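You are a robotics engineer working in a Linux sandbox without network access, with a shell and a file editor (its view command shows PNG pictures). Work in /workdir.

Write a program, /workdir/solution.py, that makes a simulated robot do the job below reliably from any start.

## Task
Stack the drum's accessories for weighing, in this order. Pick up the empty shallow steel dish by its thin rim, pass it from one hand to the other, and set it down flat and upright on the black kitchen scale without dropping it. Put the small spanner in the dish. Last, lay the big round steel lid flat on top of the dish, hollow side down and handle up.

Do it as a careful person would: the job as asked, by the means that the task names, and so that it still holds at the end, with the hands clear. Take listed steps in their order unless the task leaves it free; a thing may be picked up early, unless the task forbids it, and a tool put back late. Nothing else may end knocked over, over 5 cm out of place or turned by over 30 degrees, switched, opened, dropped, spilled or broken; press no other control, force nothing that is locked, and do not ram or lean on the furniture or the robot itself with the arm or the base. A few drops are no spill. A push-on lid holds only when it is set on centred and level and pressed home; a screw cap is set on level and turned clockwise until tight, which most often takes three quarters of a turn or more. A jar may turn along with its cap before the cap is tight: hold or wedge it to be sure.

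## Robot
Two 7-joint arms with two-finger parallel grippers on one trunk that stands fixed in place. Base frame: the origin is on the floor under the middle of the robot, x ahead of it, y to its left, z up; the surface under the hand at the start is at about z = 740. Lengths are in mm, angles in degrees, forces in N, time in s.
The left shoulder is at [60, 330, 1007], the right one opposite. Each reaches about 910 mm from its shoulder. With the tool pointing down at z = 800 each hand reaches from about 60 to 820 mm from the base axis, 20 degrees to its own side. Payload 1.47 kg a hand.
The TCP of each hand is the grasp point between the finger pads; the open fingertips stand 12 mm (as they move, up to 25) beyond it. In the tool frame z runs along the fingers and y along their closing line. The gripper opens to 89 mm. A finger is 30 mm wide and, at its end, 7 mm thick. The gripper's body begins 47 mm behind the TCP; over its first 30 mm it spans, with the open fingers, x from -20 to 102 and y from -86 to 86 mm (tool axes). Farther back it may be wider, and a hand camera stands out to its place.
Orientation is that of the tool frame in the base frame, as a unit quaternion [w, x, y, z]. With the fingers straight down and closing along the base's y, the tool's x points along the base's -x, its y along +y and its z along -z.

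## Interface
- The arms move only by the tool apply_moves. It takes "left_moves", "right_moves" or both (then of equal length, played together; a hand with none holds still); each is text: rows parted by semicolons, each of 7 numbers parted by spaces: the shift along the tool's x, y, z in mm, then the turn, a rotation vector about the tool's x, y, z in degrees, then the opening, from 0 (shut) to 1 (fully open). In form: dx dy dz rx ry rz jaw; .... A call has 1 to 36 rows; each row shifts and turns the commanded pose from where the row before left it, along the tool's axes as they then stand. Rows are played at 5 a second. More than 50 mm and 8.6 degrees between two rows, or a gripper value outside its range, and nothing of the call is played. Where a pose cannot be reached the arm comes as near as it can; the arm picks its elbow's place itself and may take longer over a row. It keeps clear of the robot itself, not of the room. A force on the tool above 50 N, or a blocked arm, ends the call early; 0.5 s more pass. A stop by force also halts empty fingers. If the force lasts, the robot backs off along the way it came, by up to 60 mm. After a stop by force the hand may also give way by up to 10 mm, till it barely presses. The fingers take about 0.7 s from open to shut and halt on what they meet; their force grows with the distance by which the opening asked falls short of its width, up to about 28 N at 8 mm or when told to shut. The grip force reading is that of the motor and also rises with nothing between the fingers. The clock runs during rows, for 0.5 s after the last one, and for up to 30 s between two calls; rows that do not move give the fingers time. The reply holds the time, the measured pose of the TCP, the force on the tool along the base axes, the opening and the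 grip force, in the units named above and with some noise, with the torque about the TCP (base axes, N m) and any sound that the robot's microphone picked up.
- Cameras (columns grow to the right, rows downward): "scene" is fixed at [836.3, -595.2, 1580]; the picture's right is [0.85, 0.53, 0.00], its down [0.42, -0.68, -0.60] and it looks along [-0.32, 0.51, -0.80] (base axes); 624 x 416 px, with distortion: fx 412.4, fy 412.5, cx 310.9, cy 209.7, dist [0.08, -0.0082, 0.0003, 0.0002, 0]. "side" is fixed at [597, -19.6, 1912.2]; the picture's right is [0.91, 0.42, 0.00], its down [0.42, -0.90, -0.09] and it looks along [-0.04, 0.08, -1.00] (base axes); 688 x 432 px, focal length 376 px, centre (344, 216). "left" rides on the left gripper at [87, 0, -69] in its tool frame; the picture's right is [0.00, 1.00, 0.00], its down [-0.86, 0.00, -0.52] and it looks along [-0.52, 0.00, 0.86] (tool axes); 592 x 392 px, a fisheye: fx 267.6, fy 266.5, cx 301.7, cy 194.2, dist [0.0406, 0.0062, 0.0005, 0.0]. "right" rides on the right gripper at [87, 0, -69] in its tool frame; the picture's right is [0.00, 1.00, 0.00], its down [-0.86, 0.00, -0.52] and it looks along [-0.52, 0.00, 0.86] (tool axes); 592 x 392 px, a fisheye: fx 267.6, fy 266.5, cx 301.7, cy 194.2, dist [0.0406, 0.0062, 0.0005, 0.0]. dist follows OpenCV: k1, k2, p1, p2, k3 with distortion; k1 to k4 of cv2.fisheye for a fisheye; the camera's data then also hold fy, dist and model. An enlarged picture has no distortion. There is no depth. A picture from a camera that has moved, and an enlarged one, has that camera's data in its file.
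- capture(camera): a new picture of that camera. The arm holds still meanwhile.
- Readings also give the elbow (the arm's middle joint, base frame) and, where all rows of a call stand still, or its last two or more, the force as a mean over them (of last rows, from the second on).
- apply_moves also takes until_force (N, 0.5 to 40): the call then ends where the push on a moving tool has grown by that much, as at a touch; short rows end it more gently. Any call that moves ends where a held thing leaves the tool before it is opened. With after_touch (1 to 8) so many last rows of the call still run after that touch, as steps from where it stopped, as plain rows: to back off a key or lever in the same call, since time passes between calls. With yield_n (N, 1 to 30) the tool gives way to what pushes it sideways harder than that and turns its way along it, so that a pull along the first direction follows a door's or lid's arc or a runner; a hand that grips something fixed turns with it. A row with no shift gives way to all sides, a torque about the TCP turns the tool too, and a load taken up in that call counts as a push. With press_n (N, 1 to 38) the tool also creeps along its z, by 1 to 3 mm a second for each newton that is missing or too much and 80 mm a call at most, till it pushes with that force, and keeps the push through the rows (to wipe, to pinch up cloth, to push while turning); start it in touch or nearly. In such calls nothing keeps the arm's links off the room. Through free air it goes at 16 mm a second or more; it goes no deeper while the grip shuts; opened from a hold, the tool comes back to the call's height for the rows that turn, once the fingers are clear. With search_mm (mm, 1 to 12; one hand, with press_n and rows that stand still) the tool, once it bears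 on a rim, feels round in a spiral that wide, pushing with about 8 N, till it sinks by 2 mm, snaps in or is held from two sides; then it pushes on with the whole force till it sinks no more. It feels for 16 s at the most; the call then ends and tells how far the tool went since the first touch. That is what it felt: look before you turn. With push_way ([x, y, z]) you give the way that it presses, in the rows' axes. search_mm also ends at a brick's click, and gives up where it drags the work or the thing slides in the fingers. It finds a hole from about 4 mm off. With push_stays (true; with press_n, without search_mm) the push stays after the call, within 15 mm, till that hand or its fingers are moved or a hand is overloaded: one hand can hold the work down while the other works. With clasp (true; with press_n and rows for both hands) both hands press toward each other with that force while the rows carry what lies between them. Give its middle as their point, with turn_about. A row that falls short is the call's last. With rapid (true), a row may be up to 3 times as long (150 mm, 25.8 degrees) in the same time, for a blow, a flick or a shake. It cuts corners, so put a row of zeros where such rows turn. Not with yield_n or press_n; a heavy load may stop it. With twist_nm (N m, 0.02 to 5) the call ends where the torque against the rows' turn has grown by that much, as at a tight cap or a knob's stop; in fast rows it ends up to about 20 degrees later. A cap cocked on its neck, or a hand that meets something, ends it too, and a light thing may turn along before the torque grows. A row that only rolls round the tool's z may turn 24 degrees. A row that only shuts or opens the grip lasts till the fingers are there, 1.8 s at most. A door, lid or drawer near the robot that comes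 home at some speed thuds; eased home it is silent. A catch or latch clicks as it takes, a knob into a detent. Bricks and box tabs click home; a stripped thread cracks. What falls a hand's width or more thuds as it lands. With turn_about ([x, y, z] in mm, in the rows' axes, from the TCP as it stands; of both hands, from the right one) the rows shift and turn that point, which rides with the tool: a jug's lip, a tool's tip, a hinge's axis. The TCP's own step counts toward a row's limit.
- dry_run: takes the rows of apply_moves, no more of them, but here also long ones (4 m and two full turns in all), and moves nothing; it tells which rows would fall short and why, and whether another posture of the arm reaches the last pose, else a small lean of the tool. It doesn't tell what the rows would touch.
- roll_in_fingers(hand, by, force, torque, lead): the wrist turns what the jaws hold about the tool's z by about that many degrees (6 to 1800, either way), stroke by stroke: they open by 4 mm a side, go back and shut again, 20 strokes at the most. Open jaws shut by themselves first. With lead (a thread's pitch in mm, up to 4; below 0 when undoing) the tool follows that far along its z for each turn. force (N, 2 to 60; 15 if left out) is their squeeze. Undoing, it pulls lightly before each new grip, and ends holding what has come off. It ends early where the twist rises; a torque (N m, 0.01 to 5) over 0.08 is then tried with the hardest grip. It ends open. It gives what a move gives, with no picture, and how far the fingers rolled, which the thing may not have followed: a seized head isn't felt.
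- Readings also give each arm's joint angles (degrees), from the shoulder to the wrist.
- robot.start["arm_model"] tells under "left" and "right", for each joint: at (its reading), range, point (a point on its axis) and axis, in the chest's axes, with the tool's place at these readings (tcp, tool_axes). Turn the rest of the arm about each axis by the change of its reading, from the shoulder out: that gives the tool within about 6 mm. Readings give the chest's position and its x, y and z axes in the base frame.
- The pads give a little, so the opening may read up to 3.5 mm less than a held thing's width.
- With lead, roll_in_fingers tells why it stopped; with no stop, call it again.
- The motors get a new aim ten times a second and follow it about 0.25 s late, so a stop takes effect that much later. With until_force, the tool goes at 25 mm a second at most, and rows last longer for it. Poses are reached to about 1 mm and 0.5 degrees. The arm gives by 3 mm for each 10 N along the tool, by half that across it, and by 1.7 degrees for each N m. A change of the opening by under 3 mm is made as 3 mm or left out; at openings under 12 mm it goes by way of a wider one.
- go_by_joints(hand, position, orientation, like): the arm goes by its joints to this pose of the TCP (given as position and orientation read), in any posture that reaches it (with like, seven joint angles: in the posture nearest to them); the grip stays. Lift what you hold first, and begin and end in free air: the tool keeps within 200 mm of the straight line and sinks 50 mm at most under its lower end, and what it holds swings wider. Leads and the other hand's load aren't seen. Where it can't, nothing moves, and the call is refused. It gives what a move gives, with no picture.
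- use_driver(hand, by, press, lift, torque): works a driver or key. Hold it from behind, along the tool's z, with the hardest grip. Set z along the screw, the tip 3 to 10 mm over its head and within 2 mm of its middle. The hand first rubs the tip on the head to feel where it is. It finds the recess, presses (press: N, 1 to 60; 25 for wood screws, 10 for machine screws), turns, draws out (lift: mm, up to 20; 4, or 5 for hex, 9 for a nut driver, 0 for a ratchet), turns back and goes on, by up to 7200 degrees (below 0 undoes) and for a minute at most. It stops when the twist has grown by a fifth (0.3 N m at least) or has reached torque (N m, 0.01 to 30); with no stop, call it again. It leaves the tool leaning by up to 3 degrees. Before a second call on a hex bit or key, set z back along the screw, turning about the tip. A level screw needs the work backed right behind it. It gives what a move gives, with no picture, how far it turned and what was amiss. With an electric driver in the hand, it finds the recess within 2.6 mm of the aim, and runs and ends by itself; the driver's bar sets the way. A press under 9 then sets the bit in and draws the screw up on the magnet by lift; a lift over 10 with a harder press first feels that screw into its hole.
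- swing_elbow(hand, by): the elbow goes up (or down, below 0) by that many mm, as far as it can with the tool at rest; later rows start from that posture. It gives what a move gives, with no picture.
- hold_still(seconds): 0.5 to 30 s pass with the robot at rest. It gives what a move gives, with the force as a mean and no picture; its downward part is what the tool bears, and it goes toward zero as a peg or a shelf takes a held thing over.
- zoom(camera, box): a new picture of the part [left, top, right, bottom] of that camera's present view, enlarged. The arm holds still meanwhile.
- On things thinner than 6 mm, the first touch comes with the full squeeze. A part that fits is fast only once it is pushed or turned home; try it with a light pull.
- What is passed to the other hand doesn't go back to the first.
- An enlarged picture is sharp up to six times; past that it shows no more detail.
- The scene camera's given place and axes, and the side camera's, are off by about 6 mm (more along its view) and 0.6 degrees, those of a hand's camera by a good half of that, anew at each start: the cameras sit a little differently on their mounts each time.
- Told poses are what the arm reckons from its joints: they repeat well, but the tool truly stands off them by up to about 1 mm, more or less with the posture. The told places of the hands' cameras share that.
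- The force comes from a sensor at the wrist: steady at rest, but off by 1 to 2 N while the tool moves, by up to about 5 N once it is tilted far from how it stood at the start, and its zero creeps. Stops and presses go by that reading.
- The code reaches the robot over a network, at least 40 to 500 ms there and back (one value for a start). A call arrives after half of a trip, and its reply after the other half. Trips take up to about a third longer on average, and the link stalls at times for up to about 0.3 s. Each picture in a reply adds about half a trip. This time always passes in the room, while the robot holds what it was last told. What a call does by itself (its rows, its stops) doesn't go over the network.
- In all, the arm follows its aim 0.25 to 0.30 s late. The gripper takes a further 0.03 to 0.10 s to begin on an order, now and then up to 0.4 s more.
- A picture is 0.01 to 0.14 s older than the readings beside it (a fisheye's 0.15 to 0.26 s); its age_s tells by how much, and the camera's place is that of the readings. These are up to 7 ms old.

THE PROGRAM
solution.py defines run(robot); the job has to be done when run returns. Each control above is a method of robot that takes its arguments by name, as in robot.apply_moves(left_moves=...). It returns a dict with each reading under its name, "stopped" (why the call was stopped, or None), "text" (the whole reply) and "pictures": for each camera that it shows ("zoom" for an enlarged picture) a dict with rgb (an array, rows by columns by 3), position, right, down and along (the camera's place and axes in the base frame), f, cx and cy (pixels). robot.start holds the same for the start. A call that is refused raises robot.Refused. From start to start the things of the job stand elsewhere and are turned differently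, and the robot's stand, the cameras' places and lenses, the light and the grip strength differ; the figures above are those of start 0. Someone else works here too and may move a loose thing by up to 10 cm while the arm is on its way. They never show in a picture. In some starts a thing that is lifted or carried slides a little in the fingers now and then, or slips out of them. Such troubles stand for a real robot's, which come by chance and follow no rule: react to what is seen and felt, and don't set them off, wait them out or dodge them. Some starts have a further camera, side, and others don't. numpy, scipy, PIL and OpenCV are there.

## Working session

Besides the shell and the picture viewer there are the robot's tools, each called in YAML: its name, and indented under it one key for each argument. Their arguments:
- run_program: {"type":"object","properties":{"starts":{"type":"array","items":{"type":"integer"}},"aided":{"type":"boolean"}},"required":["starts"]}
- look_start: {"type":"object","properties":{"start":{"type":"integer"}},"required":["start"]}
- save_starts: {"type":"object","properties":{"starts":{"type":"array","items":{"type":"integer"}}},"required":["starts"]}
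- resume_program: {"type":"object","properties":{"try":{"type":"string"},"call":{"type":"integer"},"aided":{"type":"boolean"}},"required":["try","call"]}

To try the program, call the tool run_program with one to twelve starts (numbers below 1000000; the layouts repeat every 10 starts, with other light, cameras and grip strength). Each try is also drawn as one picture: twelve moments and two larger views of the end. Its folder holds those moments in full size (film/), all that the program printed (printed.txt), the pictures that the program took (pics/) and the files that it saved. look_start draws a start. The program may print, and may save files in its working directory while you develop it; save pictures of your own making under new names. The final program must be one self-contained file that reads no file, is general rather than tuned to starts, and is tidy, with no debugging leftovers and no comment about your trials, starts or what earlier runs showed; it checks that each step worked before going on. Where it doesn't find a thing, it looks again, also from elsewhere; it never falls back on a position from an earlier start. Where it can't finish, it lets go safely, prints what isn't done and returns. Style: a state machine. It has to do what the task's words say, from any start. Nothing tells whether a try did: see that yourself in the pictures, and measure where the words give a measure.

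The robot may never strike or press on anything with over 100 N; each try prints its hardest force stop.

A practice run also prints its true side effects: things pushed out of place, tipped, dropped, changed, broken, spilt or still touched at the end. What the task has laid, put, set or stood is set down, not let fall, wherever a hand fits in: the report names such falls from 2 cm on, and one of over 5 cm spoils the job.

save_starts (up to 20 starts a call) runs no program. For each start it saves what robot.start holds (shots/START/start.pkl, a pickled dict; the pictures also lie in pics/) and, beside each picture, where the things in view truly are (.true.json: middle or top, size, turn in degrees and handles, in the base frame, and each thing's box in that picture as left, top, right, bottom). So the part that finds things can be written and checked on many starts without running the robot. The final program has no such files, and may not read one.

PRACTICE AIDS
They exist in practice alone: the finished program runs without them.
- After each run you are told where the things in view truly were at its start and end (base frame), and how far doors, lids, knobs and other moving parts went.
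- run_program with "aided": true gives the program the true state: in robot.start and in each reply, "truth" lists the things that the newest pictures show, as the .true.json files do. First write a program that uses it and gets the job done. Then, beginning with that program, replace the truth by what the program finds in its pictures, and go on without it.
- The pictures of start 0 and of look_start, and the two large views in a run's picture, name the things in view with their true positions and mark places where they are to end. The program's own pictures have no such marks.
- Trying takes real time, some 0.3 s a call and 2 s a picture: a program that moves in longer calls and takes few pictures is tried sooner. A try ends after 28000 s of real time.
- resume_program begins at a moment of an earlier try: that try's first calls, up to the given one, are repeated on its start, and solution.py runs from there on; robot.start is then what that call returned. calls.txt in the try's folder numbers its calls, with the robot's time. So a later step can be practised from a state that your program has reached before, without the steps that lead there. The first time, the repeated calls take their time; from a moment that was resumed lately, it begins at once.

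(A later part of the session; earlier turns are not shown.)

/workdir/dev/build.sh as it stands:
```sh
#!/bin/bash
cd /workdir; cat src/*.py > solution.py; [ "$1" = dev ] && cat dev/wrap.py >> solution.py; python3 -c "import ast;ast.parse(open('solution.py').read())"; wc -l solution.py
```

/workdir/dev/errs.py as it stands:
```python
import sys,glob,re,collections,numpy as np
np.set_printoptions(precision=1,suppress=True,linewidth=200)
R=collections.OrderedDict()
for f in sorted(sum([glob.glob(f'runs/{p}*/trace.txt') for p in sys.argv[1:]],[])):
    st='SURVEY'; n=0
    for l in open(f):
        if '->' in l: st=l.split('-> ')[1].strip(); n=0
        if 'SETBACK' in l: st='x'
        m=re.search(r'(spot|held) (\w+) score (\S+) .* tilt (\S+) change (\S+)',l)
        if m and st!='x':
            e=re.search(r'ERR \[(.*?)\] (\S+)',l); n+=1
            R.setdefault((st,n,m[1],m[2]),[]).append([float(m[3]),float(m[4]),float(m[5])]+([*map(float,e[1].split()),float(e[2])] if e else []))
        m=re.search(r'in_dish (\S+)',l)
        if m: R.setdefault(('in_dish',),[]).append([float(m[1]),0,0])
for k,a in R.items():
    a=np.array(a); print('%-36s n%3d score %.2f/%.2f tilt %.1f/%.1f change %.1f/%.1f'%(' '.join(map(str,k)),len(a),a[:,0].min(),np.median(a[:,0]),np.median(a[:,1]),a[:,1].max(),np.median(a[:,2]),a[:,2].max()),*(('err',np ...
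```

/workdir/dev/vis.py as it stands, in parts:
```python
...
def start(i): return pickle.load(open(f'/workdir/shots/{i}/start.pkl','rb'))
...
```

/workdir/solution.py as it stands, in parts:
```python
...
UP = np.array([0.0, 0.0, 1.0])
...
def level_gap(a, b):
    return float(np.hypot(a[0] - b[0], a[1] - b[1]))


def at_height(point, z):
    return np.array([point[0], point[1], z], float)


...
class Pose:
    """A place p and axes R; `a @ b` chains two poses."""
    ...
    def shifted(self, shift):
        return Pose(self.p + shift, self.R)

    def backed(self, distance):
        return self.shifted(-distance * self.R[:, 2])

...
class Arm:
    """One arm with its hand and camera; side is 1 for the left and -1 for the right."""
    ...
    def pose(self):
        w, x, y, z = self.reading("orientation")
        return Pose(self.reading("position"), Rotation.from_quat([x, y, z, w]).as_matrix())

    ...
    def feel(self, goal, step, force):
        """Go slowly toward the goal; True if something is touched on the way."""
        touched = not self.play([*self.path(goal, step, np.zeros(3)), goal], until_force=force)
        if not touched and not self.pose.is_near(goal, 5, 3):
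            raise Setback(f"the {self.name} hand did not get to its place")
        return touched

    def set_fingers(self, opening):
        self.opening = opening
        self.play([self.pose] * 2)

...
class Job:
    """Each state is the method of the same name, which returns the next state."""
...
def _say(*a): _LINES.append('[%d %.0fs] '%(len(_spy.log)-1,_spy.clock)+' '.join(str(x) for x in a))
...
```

run_program:
  starts: [200,211,222,233,244,255,266,277,288,299,301,312]

```text
start 200: the program ran to its end; ended at 196 s after 104 calls; force stops 0; side effects: none; picture: runs/011_start200/film.png
truly, at the start (base frame, mm): steel parts dish middle [619.0, -304.0, 761.0], turned -60.0 degrees; kitchen scale pan top [708.0, 10.0, 758.0], turned -90.0 degrees; spanner middle [542.0, 94.0, 743.0], turned 80.0 degrees; drum lid middle [569.0, 398.0, 772.0], turned -120.0 degrees; kitchen scale tare button middle [604.0, -45.0, 759.0], slid to -0.0 (shut 0.0, open 2.0); kitchen scale middle [690.0, 10.0, 749.0], turned -90.0 degrees
truly, at the end (base frame, mm): steel parts dish middle [709.0, 10.0, 779.0], turned -15.0 degrees; kitchen scale pan top [708.0, 10.0, 758.0], turned -90.0 degrees; spanner middle [710.0, 12.0, 775.0], turned 64.0 degrees; drum lid middle [711.0, 6.0, 811.0], turned 153.0 degrees; kitchen scale tare button middle [604.0, -45.0, 759.0], slid to -0.0 (shut 0.0, open 2.0)
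truly, parts that move: kitchen scale tare button slides from 0 (shut) to 2 (open) mm: -0 at the start, -0 to -0 on the way, -0 at the end
The dish is on the scale, with the spanner in it and the lid on top.

start 211: the program ran to its end; ended at 216 s after 103 calls; force stops 0; side effects: none; picture: runs/011_start211/film.png
truly, at the start (base frame, mm): steel parts dish middle [608.0, -322.0, 761.0], turned -142.0 degrees; kitchen scale pan top [708.0, -40.0, 758.0], turned -90.0 degrees; spanner middle [442.0, -168.0, 743.0], turned 94.0 degrees; drum lid middle [600.0, 330.0, 772.0], turned -143.0 degrees; kitchen scale tare button middle [604.0, -95.0, 759.0], slid to -0.0 (shut 0.0, open 2.0)
truly, at the end (base frame, mm): steel parts dish middle [706.0, -39.0, 779.0], turned -97.0 degrees; kitchen scale pan top [708.0, -40.0, 758.0], turned -90.0 degrees; spanner middle [708.0, -40.0, 775.0], turned 115.0 degrees; drum lid middle [708.0, -43.0, 811.0], turned 150.0 degrees; kitchen scale tare button middle [604.0, -95.0, 759.0], slid to -0.0 (shut 0.0, open 2.0)
truly, parts that move: kitchen scale tare button slides from 0 (shut) to 2 (open) mm: -0 at the start, -0 to -0 on the way, -0 at the end
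The dish is on the scale, with the spanner in it and the lid on top.

start 222: the program ran to its end; ended at 213 s after 105 calls; force stops 0; side effects: none; picture: runs/011_start222/film.png
truly, at the start (base frame, mm): steel parts dish middle [573.0, -311.0, 761.0], turned -158.0 degrees; kitchen scale pan top [708.0, -40.0, 758.0], turned -90.0 degrees; spanner middle [470.0, 90.0, 743.0], turned 44.0 degrees; drum lid middle [585.0, 400.0, 772.0], turned -134.0 degrees; kitchen scale tare button middle [604.0, -95.0, 759.0], slid to -0.0 (shut 0.0, open 2.0); kitchen scale middle [690.0, -40.0, 749.0], turned -90.0 degrees
truly, at the end (base frame, mm): steel parts dish middle [708.0, -42.0, 779.0], turned -113.0 degrees; kitchen scale pan top [708.0, -40.0, 758.0], turned -90.0 degrees; spanner middle [709.0, -42.0, 775.0], turned -120.0 degrees; drum lid middle [708.0, -43.0, 811.0], turned 150.0 degrees; kitchen scale tare button middle [604.0, -95.0, 759.0], slid to -0.0 (shut 0.0, open 2.0)
truly, parts that move: kitchen scale tare button slides from 0 (shut) to 2 (open) mm: -0 at the start, -0 to -0 on the way, -0 at the end
The dish is on the scale, with the spanner in it and the lid on top.

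start 233: the program ran to its end; ended at 229 s after 109 calls; force stops 0; side effects: none; picture: runs/011_start233/film.png
truly, at the start (base frame, mm): steel parts dish middle [441.0, -353.0, 761.0], turned 110.0 degrees; kitchen scale pan top [608.0, -40.0, 758.0], turned -90.0 degrees; spanner middle [378.0, -16.0, 743.0], turned 17.0 degrees; drum lid middle [456.0, 392.0, 772.0], turned 100.0 degrees; kitchen scale tare button middle [504.0, -95.0, 759.0], slid to -0.0 (shut 0.0, open 2.0); kitchen scale middle [590.0, -40.0, 749.0], turned -90.0 degrees
truly, at the end (base frame, mm): steel parts dish middle [606.0, -39.0, 779.0], turned 155.0 degrees; kitchen scale pan top [608.0, -40.0, 758.0], turned -90.0 degrees; spanner middle [608.0, -40.0, 775.0], turned 119.0 degrees; drum lid middle [604.0, -38.0, 811.0], turned 146.0 degrees; kitchen scale tare button middle [504.0, -95.0, 759.0], slid to -0.0 (shut 0.0, open 2.0); kitchen scale middle [590.0, -40.0, 749.0], turned -90.0 degrees; washer middle [808.0, -297.0, 760.0], turned -90.0 degrees; polishing cloth middle [693.0, -632.0, 741.0], its own corners [[604.0, -560.0, 742.0], [621.0, -717.0, 741.0], [778.0, -702.0, 741.0], [761.0, -546.0, 741.0]], 100% lying open; washer middle [830.0, -313.0, 768.0], turned -90.0 degrees
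truly, parts that move: kitchen scale tare button slides from 0 (shut) to 2 (open) mm: -0 at the start, -0 to -0 on the way, -0 at the end
The dish is on the scale, with the spanner in it and the lid on top.

start 244: the program ran to its end; ended at 195 s after 104 calls; force stops 0; side effects: none; picture: runs/011_start244/film.png
truly, at the start (base frame, mm): steel parts dish middle [592.0, -196.0, 761.0], turned 15.0 degrees; kitchen scale pan top [658.0, 10.0, 758.0], turned -90.0 degrees; spanner middle [440.0, -17.0, 743.0], turned 171.0 degrees; drum lid middle [562.0, 394.0, 772.0], turned -40.0 degrees; kitchen scale tare button middle [554.0, -45.0, 759.0], slid to -0.0 (shut 0.0, open 2.0); kitchen scale middle [640.0, 10.0, 749.0], turned -90.0 degrees
truly, at the end (base frame, mm): steel parts dish middle [660.0, 8.0, 779.0], turned 60.0 degrees; kitchen scale pan top [658.0, 10.0, 758.0], turned -90.0 degrees; spanner middle [662.0, 9.0, 775.0], turned -60.0 degrees; drum lid middle [660.0, 7.0, 811.0], turned -29.0 degrees; kitchen scale tare button middle [554.0, -45.0, 759.0], slid to -0.0 (shut 0.0, open 2.0); polishing cloth middle [743.0, -582.0, 741.0], its own corners [[654.0, -510.0, 742.0], [671.0, -667.0, 741.0], [828.0, -652.0, 741.0], [811.0, -496.0, 741.0]], 100% lying open
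truly, parts that move: kitchen scale tare button slides from 0 (shut) to 2 (open) mm: -0 at the start, -0 to -0 on the way, -0 at the end
The dish is on the scale, with the spanner in it and the lid on top.

start 255: the program ran to its end; ended at 211 s after 105 calls; force stops 0; side effects: none; picture: runs/011_start255/film.png
truly, at the start (base frame, mm): steel parts dish middle [594.0, -357.0, 761.0], turned 126.0 degrees; kitchen scale pan top [658.0, 10.0, 758.0], turned -90.0 degrees; spanner middle [403.0, -248.0, 743.0], turned -71.0 degrees; drum lid middle [602.0, 342.0, 772.0], turned 163.0 degrees; kitchen scale tare button middle [554.0, -45.0, 759.0], slid to -0.0 (shut 0.0, open 2.0); kitchen scale middle [640.0, 10.0, 749.0], turned -90.0 degrees
truly, at the end (base frame, mm): steel parts dish middle [661.0, 10.0, 779.0], turned 169.0 degrees; kitchen scale pan top [658.0, 10.0, 758.0], turned -90.0 degrees; spanner middle [663.0, 10.0, 775.0], turned 120.0 degrees; drum lid middle [663.0, 8.0, 811.0], turned 152.0 degrees; kitchen scale tare button middle [554.0, -45.0, 759.0], slid to -0.0 (shut 0.0, open 2.0); polishing cloth middle [743.0, -582.0, 741.0], its own corners [[654.0, -510.0, 742.0], [671.0, -667.0, 741.0], [828.0, -652.0, 741.0], [811.0, -496.0, 741.0]], 100% lying open
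truly, parts that move: kitchen scale tare button slides from 0 (shut) to 2 (open) mm: -0 at the start, -0 to -0 on the way, -0 at the end
The dish is on the scale, with the spanner in it and the lid on top.

start 266: the program ran to its end; ended at 203 s after 105 calls; force stops 0; side effects: none; picture: runs/011_start266/film.png
truly, at the start (base frame, mm): steel parts dish middle [522.0, -368.0, 761.0], turned -134.0 degrees; kitchen scale pan top [658.0, -40.0, 758.0], turned -90.0 degrees; spanner middle [407.0, 46.0, 743.0], turned 77.0 degrees; drum lid middle [527.0, 400.0, 772.0], turned 91.0 degrees; kitchen scale tare button middle [554.0, -95.0, 759.0], slid to -0.0 (shut 0.0, open 2.0); kitchen scale middle [640.0, -40.0, 749.0], turned -90.0 degrees
truly, at the end (base frame, mm): steel parts dish middle [659.0, -42.0, 779.0], turned -88.0 degrees; kitchen scale pan top [658.0, -40.0, 758.0], turned -90.0 degrees; spanner middle [659.0, -41.0, 775.0], turned 58.0 degrees; drum lid middle [659.0, -44.0, 811.0], turned -32.0 degrees
truly, parts that move: kitchen scale tare button slides from 0 (shut) to 2 (open) mm: -0 at the start, -0 to -0 on the way, -0 at the end
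The dish is on the scale, with the spanner in it and the lid on top.

start 277: the program ran to its end; ended at 217 s after 105 calls; force stops 0; side effects: none; picture: runs/011_start277/film.png
truly, at the start (base frame, mm): steel parts dish middle [484.0, -379.0, 761.0], turned 170.0 degrees; kitchen scale pan top [658.0, -40.0, 758.0], turned -90.0 degrees; spanner middle [563.0, -218.0, 743.0], turned -92.0 degrees; drum lid middle [516.0, 407.0, 772.0], turned -107.0 degrees; kitchen scale tare button middle [554.0, -95.0, 759.0], slid to -0.0 (shut 0.0, open 2.0); kitchen scale middle [640.0, -40.0, 749.0], turned -90.0 degrees
truly, at the end (base frame, mm): steel parts dish middle [657.0, -43.0, 779.0], turned -142.0 degrees; kitchen scale pan top [658.0, -40.0, 758.0], turned -90.0 degrees; spanner middle [657.0, -44.0, 775.0], turned -64.0 degrees; drum lid middle [655.0, -45.0, 811.0], turned 148.0 degrees; kitchen scale tare button middle [554.0, -95.0, 759.0], slid to -0.0 (shut 0.0, open 2.0)
truly, parts that move: kitchen scale tare button slides from 0 (shut) to 2 (open) mm: -0 at the start, -0 to -0 on the way, -0 at the end
The dish is on the scale, with the spanner in it and the lid on top.

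start 288: the program ran to its end; ended at 218 s after 103 calls; force stops 0; side effects: none; picture: runs/011_start288/film.png
truly, at the start (base frame, mm): steel parts dish middle [600.0, -391.0, 761.0], turned -68.0 degrees; kitchen scale pan top [658.0, -40.0, 758.0], turned -90.0 degrees; spanner middle [508.0, -229.0, 743.0], turned 134.0 degrees; drum lid middle [501.0, 393.0, 772.0], turned -86.0 degrees; kitchen scale tare button middle [554.0, -95.0, 759.0], slid to -0.0 (shut 0.0, open 2.0); kitchen scale middle [640.0, -40.0, 749.0], turned -90.0 degrees
truly, at the end (base frame, mm): steel parts dish middle [660.0, -40.0, 779.0], turned -24.0 degrees; kitchen scale pan top [658.0, -40.0, 758.0], turned -90.0 degrees; spanner middle [660.0, -41.0, 775.0], turned -63.0 degrees; drum lid middle [660.0, -40.0, 811.0], turned 149.0 degrees; kitchen scale tare button middle [554.0, -95.0, 759.0], slid to -0.0 (shut 0.0, open 2.0)
truly, parts that move: kitchen scale tare button slides from 0 (shut) to 2 (open) mm: -0 at the start, -0 to -0 on the way, -0 at the end
The dish is on the scale, with the spanner in it and the lid on top.

start 299: the program ran to its end; ended at 225 s after 104 calls; force stops 0; side effects: none; picture: runs/011_start299/film.png
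truly, at the start (base frame, mm): steel parts dish middle [574.0, -223.0, 761.0], turned -115.0 degrees; kitchen scale pan top [608.0, 10.0, 758.0], turned -90.0 degrees; spanner middle [429.0, 94.0, 743.0], turned -59.0 degrees; drum lid middle [544.0, 452.0, 772.0], turned 179.0 degrees; kitchen scale tare button middle [504.0, -45.0, 759.0], slid to -0.0 (shut 0.0, open 2.0); kitchen scale middle [590.0, 10.0, 749.0], turned -90.0 degrees
truly, at the end (base frame, mm): steel parts dish middle [609.0, 9.0, 779.0], turned -68.0 degrees; kitchen scale pan top [608.0, 10.0, 758.0], turned -90.0 degrees; spanner middle [612.0, 10.0, 775.0], turned -119.0 degrees; drum lid middle [608.0, 9.0, 811.0], turned 150.0 degrees; kitchen scale tare button middle [504.0, -45.0, 759.0], slid to -0.0 (shut 0.0, open 2.0); polishing cloth middle [693.0, -582.0, 741.0], its own corners [[604.0, -510.0, 742.0], [621.0, -667.0, 741.0], [778.0, -652.0, 741.0], [761.0, -496.0, 741.0]], 100% lying open; washer middle [804.0, -383.0, 760.0], turned -90.0 degrees; washer middle [811.0, -323.0, 760.0], turned -90.0 degrees; sleeve nut middle [822.0, -353.0, 764.0], turned -23.0 degrees; wide washer middle [822.0, -295.0, 766.0], turned -88.0 degrees; washer middle [808.0, -247.0, 760.0], turned -90.0 degrees
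truly, parts that move: kitchen scale tare button slides from 0 (shut) to 2 (open) mm: -0 at the start, -0 to -0 on the way, -0 at the end
The dish is on the scale, with the spanner in it and the lid on top.

start 301: the program ran to its end; ended at 196 s after 103 calls; force stops 0; side effects: none; picture: runs/011_start301/film.png
truly, at the start (base frame, mm): steel parts dish middle [608.0, -322.0, 761.0], turned -142.0 degrees; kitchen scale pan top [708.0, -40.0, 758.0], turned -90.0 degrees; spanner middle [442.0, -168.0, 743.0], turned 94.0 degrees; drum lid middle [600.0, 330.0, 772.0], turned -143.0 degrees; kitchen scale tare button middle [604.0, -95.0, 759.0], slid to -0.0 (shut 0.0, open 2.0)
truly, at the end (base frame, mm): steel parts dish middle [708.0, -40.0, 779.0], turned -96.0 degrees; kitchen scale pan top [708.0, -40.0, 758.0], turned -90.0 degrees; spanner middle [710.0, -41.0, 775.0], turned 114.0 degrees; drum lid middle [712.0, -46.0, 811.0], turned 150.0 degrees; kitchen scale tare button middle [604.0, -95.0, 759.0], slid to -0.0 (shut 0.0, open 2.0)
truly, parts that move: kitchen scale tare button slides from 0 (shut) to 2 (open) mm: -0 at the start, -0 to -0 on the way, -0 at the end
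The dish is on the scale, with the spanner in it and the lid on top.

start 312: the program ran to its end; ended at 231 s after 109 calls; force stops 0; side effects: none; picture: runs/011_start312/film.png
truly, at the start (base frame, mm): steel parts dish middle [573.0, -311.0, 761.0], turned -158.0 degrees; kitchen scale pan top [708.0, -40.0, 758.0], turned -90.0 degrees; spanner middle [470.0, 90.0, 743.0], turned 44.0 degrees; drum lid middle [585.0, 400.0, 772.0], turned -134.0 degrees; kitchen scale tare button middle [604.0, -95.0, 759.0], slid to -0.0 (shut 0.0, open 2.0); kitchen scale middle [690.0, -40.0, 749.0], turned -90.0 degrees
truly, at the end (base frame, mm): steel parts dish middle [709.0, -38.0, 779.0], turned -115.0 degrees; kitchen scale pan top [708.0, -40.0, 758.0], turned -90.0 degrees; spanner middle [711.0, -36.0, 775.0], turned -119.0 degrees; drum lid middle [710.0, -42.0, 811.0], turned 150.0 degrees; kitchen scale tare button middle [604.0, -95.0, 759.0], slid to -0.0 (shut 0.0, open 2.0)
truly, parts that move: kitchen scale tare button slides from 0 (shut) to 2 (open) mm: -0 at the start, -0 to -0 on the way, -0 at the end
The dish is on the scale, with the spanner in it and the lid on top.
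```

```bash
cd /workdir && python3 dev/errs.py 011; cat > dev/moves.py <<'E'
import re,sys,glob
for d in sorted(glob.glob(f'/workdir/runs/{sys.argv[1]}_*')):
    out=[]
    for l in open(d+'/trace.txt'):
        m=re.search(r'\[(\d+) \d+s\]\s+(spot|held) (\w+) .*change ([\d.]+)',l)
        if m and ((m[2]=='spot' and float(m[4])>18) or (m[2]=='held' and float(m[4])>2.5)): out.append(f'{m[1]}:{m[2]} {m[3]} {m[4]}')
        if 'NONE' in l or 'SETBACK' in l or 'REFUSED' in l or '   !' in l: out.append(l.strip()[:110])
    print(d[-12:],out)
E
python3 dev/moves.py 011
```

```text
SURVEY 1 spot scale                  n 12 score 0.95/0.97 tilt 0.0/0.0 change 2.3/5.0
PICK_DISH 1 spot dish                n 12 score 0.87/0.89 tilt 2.2/3.1 change 8.7/13.5
PICK_DISH 2 spot dish                n 12 score 0.89/0.95 tilt 0.3/0.7 change 2.8/81.7
PICK_DISH 3 spot dish                n 12 score 0.93/0.94 tilt 0.4/0.7 change 0.8/20.4
PICK_DISH 4 spot dish                n  5 score 0.88/0.93 tilt 0.4/0.8 change 0.5/0.7
PICK_DISH 5 held dish                n  4 score 0.89/0.89 tilt 0.3/0.6 change 1.6/2.9
PASS_DISH 1 held dish                n 12 score 0.75/0.84 tilt 0.5/1.2 change 1.4/5.0
PASS_DISH 2 spot dish                n 12 score 0.84/0.86 tilt 0.8/1.4 change 1.9/5.9
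PASS_DISH 3 spot dish                n 12 score 0.77/0.81 tilt 0.6/1.5 change 0.8/1.2
SET_DISH 1 spot scale                n 12 score 0.84/0.92 tilt 0.0/0.0 change 2.1/5.1
SET_DISH 2 held dish                 n 12 score 0.87/0.88 tilt 0.5/2.2 change 1.9/4.7
CHECK_DISH 1 spot dish               n 12 score 0.88/0.90 tilt 1.9/2.2 change 3.9/7.5
PICK_SPANNER 1 spot spanner          n 12 score 0.91/0.92 tilt 0.2/0.4 change 3.0/6.3
PICK_SPANNER 2 spot spanner          n 12 score 0.87/0.93 tilt 0.1/0.4 change 2.2/3.4
PICK_SPANNER 3 spot spanner          n 12 score 0.80/0.91 tilt 0.2/0.5 change 1.3/1.9
PICK_SPANNER 4 held spanner          n 12 score 0.78/0.90 tilt 0.2/0.5 change 1.1/2.5
PUT_SPANNER 1 spot dish              n 12 score 0.88/0.90 tilt 0.5/0.7 change 2.6/3.8
PUT_SPANNER 2 held spanner           n 12 score 0.76/0.80 tilt 12.0/12.2 change 0.6/2.5
CHECK_SPANNER 1 spot dish            n 12 score 0.86/0.89 tilt 1.9/2.6 change 2.8/3.8
in_dish                              n 12 score 0.80/0.86 tilt 0.0/0.0 change 0.0/0.0
PICK_LID 1 spot lid                  n 12 score 0.88/0.97 tilt 1.5/2.5 change 3.9/8.8
PICK_LID 2 spot lid                  n 12 score 0.89/0.96 tilt 0.5/0.8 change 2.0/3.5
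PICK_LID 3 spot lid                  n 12 score 0.79/0.94 tilt 0.4/0.6 change 0.8/1.3
PICK_LID 4 held lid                  n 11 score 0.77/0.84 tilt 0.3/0.7 change 1.2/2.3
LAY_LID 1 spot dish                  n 12 score 0.87/0.90 tilt 1.5/1.9 change 1.6/5.3
LAY_LID 2 held lid                   n 12 score 0.91/0.94 tilt 0.3/1.6 change 0.9/4.2
CHECK_LID 1 spot lid                 n 12 score 0.98/0.98 tilt 1.6/2.2 change 2.8/4.1
PICK_DISH 4 held dish                n  7 score 0.88/0.90 tilt 0.4/0.8 change 1.0/1.7
PICK_LID 4 spot lid                  n  1 score 0.94/0.94 tilt 0.9/0.9 change 0.9/0.9
PICK_LID 5 spot lid                  n  1 score 0.87/0.87 tilt 0.4/0.4 change 0.7/0.7
PICK_LID 6 held lid                  n  1 score 0.81/0.81 tilt 0.8/0.8 change 0.6/0.6
PICK_DISH 5 spot dish                n  1 score 0.93/0.93 tilt 0.7/0.7 change 0.8/0.8
PICK_DISH 6 held dish                n  1 score 0.90/0.90 tilt 0.6/0.6 change 0.4/0.4
011_start200 ['9:spot dish 71.0', '37:held dish 4.4']
011_start211 ['92:held lid 4.1']
011_start222 []
011_start233 ['8:spot dish 68.5', '17:held dish 2.9', '36:held dish 2.8']
011_start244 []
011_start255 ['19:held dish 4.7', '35:held dish 4.7']
011_start266 []
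011_start277 ['8:spot dish 60.0']
011_start288 []
011_start299 ['9:spot dish 81.7']
011_start301 ['18:held dish 5.0', '92:held lid 2.7']
011_start312 ['8:spot dish 66.1', '10:spot dish 20.4', '38:held dish 3.9', '98:held lid 4.2']
```

```bash
cd /workdir && cat > dev/faults.py <<'E'

# ======== practice only: exercise the recovery code ========
_DISHES=[(619,-304),(608,-322),(573,-311),(441,-353),(592,-196),(594,-357),(522,-368),(484,-379),(600,-391),(574,-223)]
def _leave(thing,nth,share):
    """On the nth loaded move, set the load down gently part of the way along and go on with shut, empty fingers."""
    move=Arm.move; n=[0]
    def g(arm,goal,*a,**k):
        if arm.load is thing:
            n[0]+=1
            if n[0]==nth:
                path=arm.path(goal,22,arm.hold.p); mid=path[0]
                for q in path:
                    if np.linalg.norm((q@arm.hold).p-(arm.pose@arm.hold).p)<=share*np.linalg.norm((goal@arm.hold).p-(arm.pose@arm.hold).p)+1e-6: mid=q
                move(arm,mid,step=22)
                arm.feel(arm.pose.shifted(-120*UP),step=2,force=2.5)
                arm.load=None
                arm.set_fingers(thing.widths[1]+2); arm.set_fingers(.85*thing.opening)
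                move(arm,arm.pose.backed(55),step=15); arm.set_fingers(0)
                _say('TEST left the',thing.name)
                arm.load=thing
                goal=Pose(at_height(goal.p,max(goal.p[2],arm.pose.p[2])),goal.R)
        return move(arm,goal,*a,**k)
    Arm.move=g
def _blind(thing,which,name='spot'):
    f=getattr(thing,name); n=[0]
    def g(*a):
        n[0]+=1
        if n[0] in which: _say('TEST blind',thing.name); return None
        return f(*a)
    setattr(thing,name,g)
def _deny(name,which):
    f=getattr(Job,name); n=[0]
    def g(*a):
        n[0]+=1
        if n[0] in which: _say('TEST deny',name); return False
        return f(*a)
    setattr(Job,name,g)
def _never(thing):
    f=Job.set_down
    def g(job,arm,place,clearance,**k):
        return f(job,arm,place+(25*UP if arm.load is thing else 0),clearance,**k)
    Job.set_down=g
_run=run
def run(robot):
    d=[t for t in robot.start['truth'] if t['name']=='steel parts dish'][0]['centre']
    layout=int(np.argmin([level_gap(d,p) for p in _DISHES]))
    print('TEST',_PLAN[layout]); eval(_PLAN[layout])
    _run(robot)
E
cat > dev/buildf.sh <<'E'
#!/bin/bash
cd /workdir; dev/build.sh dev; cat dev/faults.py >> solution.py; echo "_PLAN=$1" >> solution.py; python3 -c "import ast;ast.parse(open('solution.py').read())"
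E
chmod +x dev/buildf.sh
dev/buildf.sh "{0:'_leave(DISH,2,.5)',1:'_leave(DISH,3,.5)',2:'_leave(DISH,3,.85)',3:'_leave(SPANNER,4,.15)',5:'_leave(LID,2,.9)',6:'_leave(LID,4,.87)',7:'_blind(DISH,(1,2))',8:'_deny(\"dish_stands_well\",(3,))'}"
```

```text
1103 solution.py
```

run_program:
  starts: [20,21,22,23,25,26,27,28]
  aided: true

```text
start 20: the program ran to its end; ended at 248 s after 129 calls; force stops 0; side effects: none; picture: runs/012_start20/film.png
truly, at the start (base frame, mm): steel parts dish middle [619.0, -304.0, 761.0], turned -60.0 degrees; kitchen scale pan top [708.0, 10.0, 758.0], turned -90.0 degrees; spanner middle [542.0, 94.0, 743.0], turned 80.0 degrees; drum lid middle [569.0, 398.0, 772.0], turned -120.0 degrees; kitchen scale tare button middle [604.0, -45.0, 759.0], slid to -0.0 (shut 0.0, open 2.0); kitchen scale middle [690.0, 10.0, 749.0], turned -90.0 degrees
truly, at the end (base frame, mm): steel parts dish middle [708.0, 9.0, 779.0], turned -10.0 degrees; kitchen scale pan top [708.0, 10.0, 758.0], turned -90.0 degrees; spanner middle [708.0, 8.0, 775.0], turned 64.0 degrees; drum lid middle [708.0, 7.0, 811.0], turned 153.0 degrees; kitchen scale tare button middle [604.0, -45.0, 759.0], slid to -0.0 (shut 0.0, open 2.0)
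truly, parts that move: kitchen scale tare button slides from 0 (shut) to 2 (open) mm: -0 at the start, -0 to -0 on the way, -0 at the end
TEST _leave(DISH,2,.5)
Could not pass the dish to the other hand: the dish slipped out of the right hand.
The dish is on the scale, with the spanner in it and the lid on top.

start 21: the program ran to its end; ended at 325 s after 148 calls; force stops 0; side effects: none; picture: runs/012_start21/film.png
truly, at the start (base frame, mm): steel parts dish middle [608.0, -322.0, 761.0], turned -142.0 degrees; kitchen scale pan top [708.0, -40.0, 758.0], turned -90.0 degrees; spanner middle [442.0, -168.0, 743.0], turned 94.0 degrees; drum lid middle [600.0, 330.0, 772.0], turned -143.0 degrees; kitchen scale tare button middle [604.0, -95.0, 759.0], slid to -0.0 (shut 0.0, open 2.0)
truly, at the end (base frame, mm): steel parts dish middle [706.0, -41.0, 779.0], turned -52.0 degrees; kitchen scale pan top [708.0, -40.0, 758.0], turned -90.0 degrees; spanner middle [707.0, -42.0, 775.0], turned 115.0 degrees; drum lid middle [704.0, -43.0, 811.0], turned 150.0 degrees; kitchen scale tare button middle [604.0, -95.0, 759.0], slid to -0.0 (shut 0.0, open 2.0)
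truly, parts that move: kitchen scale tare button slides from 0 (shut) to 2 (open) mm: -0 at the start, -0 to -0 on the way, -0 at the end
TEST _leave(DISH,3,.5)
Could not pass the dish to the other hand: the dish slipped out of the right hand.
Could not pick up the dish: the fingers met something.
Could not pick up the dish: the fingers met something.
The dish is on the scale, with the spanner in it and the lid on top.

start 22: the program ran to its end; ended at 297 s after 128 calls; force stops 0; side effects: none; picture: runs/012_start22/film.png
truly, at the start (base frame, mm): steel parts dish middle [573.0, -311.0, 761.0], turned -158.0 degrees; kitchen scale pan top [708.0, -40.0, 758.0], turned -90.0 degrees; spanner middle [470.0, 90.0, 743.0], turned 44.0 degrees; drum lid middle [585.0, 400.0, 772.0], turned -134.0 degrees; kitchen scale tare button middle [604.0, -95.0, 759.0], slid to -0.0 (shut 0.0, open 2.0)
truly, at the end (base frame, mm): steel parts dish middle [705.0, -41.0, 779.0], turned -75.0 degrees; kitchen scale pan top [708.0, -40.0, 758.0], turned -90.0 degrees; spanner middle [708.0, -40.0, 775.0], turned -119.0 degrees; drum lid middle [703.0, -41.0, 811.0], turned 150.0 degrees
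truly, parts that move: kitchen scale tare button slides from 0 (shut) to 2 (open) mm: -0 at the start, -0 to -0 on the way, -0 at the end
TEST _leave(DISH,3,.85)
Could not pass the dish to the other hand: the dish slipped out of the right hand.
The dish is on the scale, with the spanner in it and the lid on top.

start 23: the program ran to its end; ended at 448 s after 200 calls; force stops 0; side effects: none; picture: runs/012_start23/film.png
truly, at the start (base frame, mm): steel parts dish middle [441.0, -353.0, 761.0], turned 110.0 degrees; kitchen scale pan top [608.0, -40.0, 758.0], turned -90.0 degrees; spanner middle [378.0, -16.0, 743.0], turned 17.0 degrees; drum lid middle [456.0, 392.0, 772.0], turned 100.0 degrees; kitchen scale tare button middle [504.0, -95.0, 759.0], slid to -0.0 (shut 0.0, open 2.0); kitchen scale middle [590.0, -40.0, 749.0], turned -90.0 degrees; washer middle [808.0, -297.0, 760.0], turned -90.0 degrees
truly, at the end (base frame, mm): steel parts dish middle [608.0, -44.0, 779.0], turned 154.0 degrees; kitchen scale pan top [608.0, -40.0, 758.0], turned -90.0 degrees; spanner middle [490.0, -43.0, 760.0], turned 32.0 degrees; drum lid middle [456.0, 392.0, 772.0], turned 100.0 degrees; kitchen scale tare button middle [504.0, -95.0, 759.0], slid to -0.0 (shut 0.0, open 2.0); washer middle [804.0, -433.0, 760.0], turned -90.0 degrees; washer middle [811.0, -373.0, 760.0], turned -90.0 degrees; kitchen scale middle [590.0, -40.0, 749.0], turned -90.0 degrees; washer middle [808.0, -297.0, 760.0], turned -90.0 degrees; wide washer middle [822.0, -345.0, 766.0], turned -88.0 degrees; polishing cloth middle [693.0, -632.0, 741.0], its own corners [[604.0, -560.0, 742.0], [621.0, -717.0, 741.0], [778.0, -702.0, 741.0], [761.0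, -546.0, 741.0]], 100% lying open; sleeve nut middle [822.0, -403.0, 764.0], turned -23.0 degrees; washer middle [830.0, -313.0, 768.0], turned -90.0 degrees
truly, parts that move: kitchen scale tare button slides from 0 (shut) to 2 (open) mm: -0 at the start, -0 to -0 on the way, -0 at the end
TEST _leave(SPANNER,4,.15)
Could not put the spanner in the dish: the spanner slipped out of the right hand.
Could not pick up the spanner: the spanner slipped out of the right hand.
Could not pick up the spanner: the fingers met something.
Could not pick up the spanner: the spanner has moved.
Could not pick up the spanner: the fingers met something.
Could not pick up the spanner: the fingers met something.
Could not pick up the spanner: the spanner has moved.
Could not pick up the spanner: the spanner has moved.
Could not pick up the spanner: the fingers met something.
Could not pick up the spanner: the spanner has moved.
Not done: pick up the spanner; put the spanner in the dish; check the spanner; pick up the lid; lay the lid on the dish; check the lid.

start 25: the program ran to its end; ended at 257 s after 128 calls; force stops 0; side effects: none; picture: runs/012_start25/film.png
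truly, at the start (base frame, mm): steel parts dish middle [594.0, -357.0, 761.0], turned 126.0 degrees; kitchen scale pan top [658.0, 10.0, 758.0], turned -90.0 degrees; spanner middle [403.0, -248.0, 743.0], turned -71.0 degrees; drum lid middle [602.0, 342.0, 772.0], turned 163.0 degrees; kitchen scale tare button middle [554.0, -45.0, 759.0], slid to -0.0 (shut 0.0, open 2.0); kitchen scale middle [640.0, 10.0, 749.0], turned -90.0 degrees
truly, at the end (base frame, mm): steel parts dish middle [659.0, 10.0, 779.0], turned 170.0 degrees; kitchen scale pan top [658.0, 10.0, 758.0], turned -90.0 degrees; spanner middle [660.0, 11.0, 775.0], turned 121.0 degrees; drum lid middle [659.0, 10.0, 811.0], turned 152.0 degrees; kitchen scale tare button middle [554.0, -45.0, 759.0], slid to -0.0 (shut 0.0, open 2.0); polishing cloth middle [743.0, -582.0, 741.0], its own corners [[654.0, -510.0, 742.0], [671.0, -667.0, 741.0], [828.0, -652.0, 741.0], [811.0, -496.0, 741.0]], 100% lying open
truly, parts that move: kitchen scale tare button slides from 0 (shut) to 2 (open) mm: -0 at the start, -0 to -0 on the way, -0 at the end
TEST _leave(LID,2,.9)
Could not lay the lid on the dish: the lid slipped out of the left hand.
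The dish is on the scale, with the spanner in it and the lid on top.

start 26: the program ran to its end; ended at 271 s after 137 calls; force stops 0; side effects: none; picture: runs/012_start26/film.png
truly, at the start (base frame, mm): steel parts dish middle [522.0, -368.0, 761.0], turned -134.0 degrees; kitchen scale pan top [658.0, -40.0, 758.0], turned -90.0 degrees; spanner middle [407.0, 46.0, 743.0], turned 77.0 degrees; drum lid middle [527.0, 400.0, 772.0], turned 91.0 degrees; kitchen scale tare button middle [554.0, -95.0, 759.0], slid to -0.0 (shut 0.0, open 2.0); kitchen scale middle [640.0, -40.0, 749.0], turned -90.0 degrees
truly, at the end (base frame, mm): steel parts dish middle [657.0, -41.0, 779.0], turned -91.0 degrees; kitchen scale pan top [658.0, -40.0, 758.0], turned -90.0 degrees; spanner middle [657.0, -39.0, 775.0], turned 59.0 degrees; drum lid middle [657.0, -38.0, 811.0], turned 26.0 degrees; kitchen scale tare button middle [554.0, -95.0, 759.0], slid to -0.0 (shut 0.0, open 2.0)
truly, parts that move: kitchen scale tare button slides from 0 (shut) to 2 (open) mm: -0 at the start, -0 to -0 on the way, -0 at the end
TEST _leave(LID,4,.87)
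Could not lay the lid on the dish: the lid slipped out of the left hand.
The dish is on the scale, with the spanner in it and the lid on top.

start 27: the program ran to its end; ended at 206 s after 117 calls; force stops 0; side effects: none; picture: runs/012_start27/film.png
truly, at the start (base frame, mm): steel parts dish middle [484.0, -379.0, 761.0], turned 170.0 degrees; kitchen scale pan top [658.0, -40.0, 758.0], turned -90.0 degrees; spanner middle [563.0, -218.0, 743.0], turned -92.0 degrees; drum lid middle [516.0, 407.0, 772.0], turned -107.0 degrees; kitchen scale tare button middle [554.0, -95.0, 759.0], slid to -0.0 (shut 0.0, open 2.0); kitchen scale middle [640.0, -40.0, 749.0], turned -90.0 degrees; polishing cloth middle [743.0, -632.0, 741.0], its own corners [[654.0, -560.0, 742.0], [671.0, -717.0, 741.0], [828.0, -702.0, 741.0], [811.0, -546.0, 741.0]], 100% lying open
truly, at the end (base frame, mm): steel parts dish middle [657.0, -39.0, 779.0], turned -143.0 degrees; kitchen scale pan top [658.0, -40.0, 758.0], turned -90.0 degrees; spanner middle [658.0, -38.0, 775.0], turned -62.0 degrees; drum lid middle [656.0, -40.0, 811.0], turned 148.0 degrees; kitchen scale tare button middle [554.0, -95.0, 759.0], slid to -0.0 (shut 0.0, open 2.0)
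truly, parts that move: kitchen scale tare button slides from 0 (shut) to 2 (open) mm: -0 at the start, -0 to -0 on the way, -0 at the end
TEST _blind(DISH,(1,2))
The dish is on the scale, with the spanner in it and the lid on top.

start 28: the program ran to its end; ended at 364 s after 156 calls; force stops 0; side effects: none; picture: runs/012_start28/film.png
truly, at the start (base frame, mm): steel parts dish middle [600.0, -391.0, 761.0], turned -68.0 degrees; kitchen scale pan top [658.0, -40.0, 758.0], turned -90.0 degrees; spanner middle [508.0, -229.0, 743.0], turned 134.0 degrees; drum lid middle [501.0, 393.0, 772.0], turned -86.0 degrees; kitchen scale tare button middle [554.0, -95.0, 759.0], slid to -0.0 (shut 0.0, open 2.0); kitchen scale middle [640.0, -40.0, 749.0], turned -90.0 degrees
truly, at the end (base frame, mm): steel parts dish middle [658.0, -40.0, 779.0], turned -24.0 degrees; kitchen scale pan top [658.0, -40.0, 758.0], turned -90.0 degrees; spanner middle [661.0, -40.0, 775.0], turned -63.0 degrees; drum lid middle [657.0, -40.0, 811.0], turned 149.0 degrees; kitchen scale tare button middle [554.0, -95.0, 759.0], slid to -0.0 (shut 0.0, open 2.0)
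truly, parts that move: kitchen scale tare button slides from 0 (shut) to 2 (open) mm: -0 at the start, -0 to -0 on the way, -0 at the end
TEST _deny("dish_stands_well",(3,))
The dish is on the scale, with the spanner in it and the lid on top.
```

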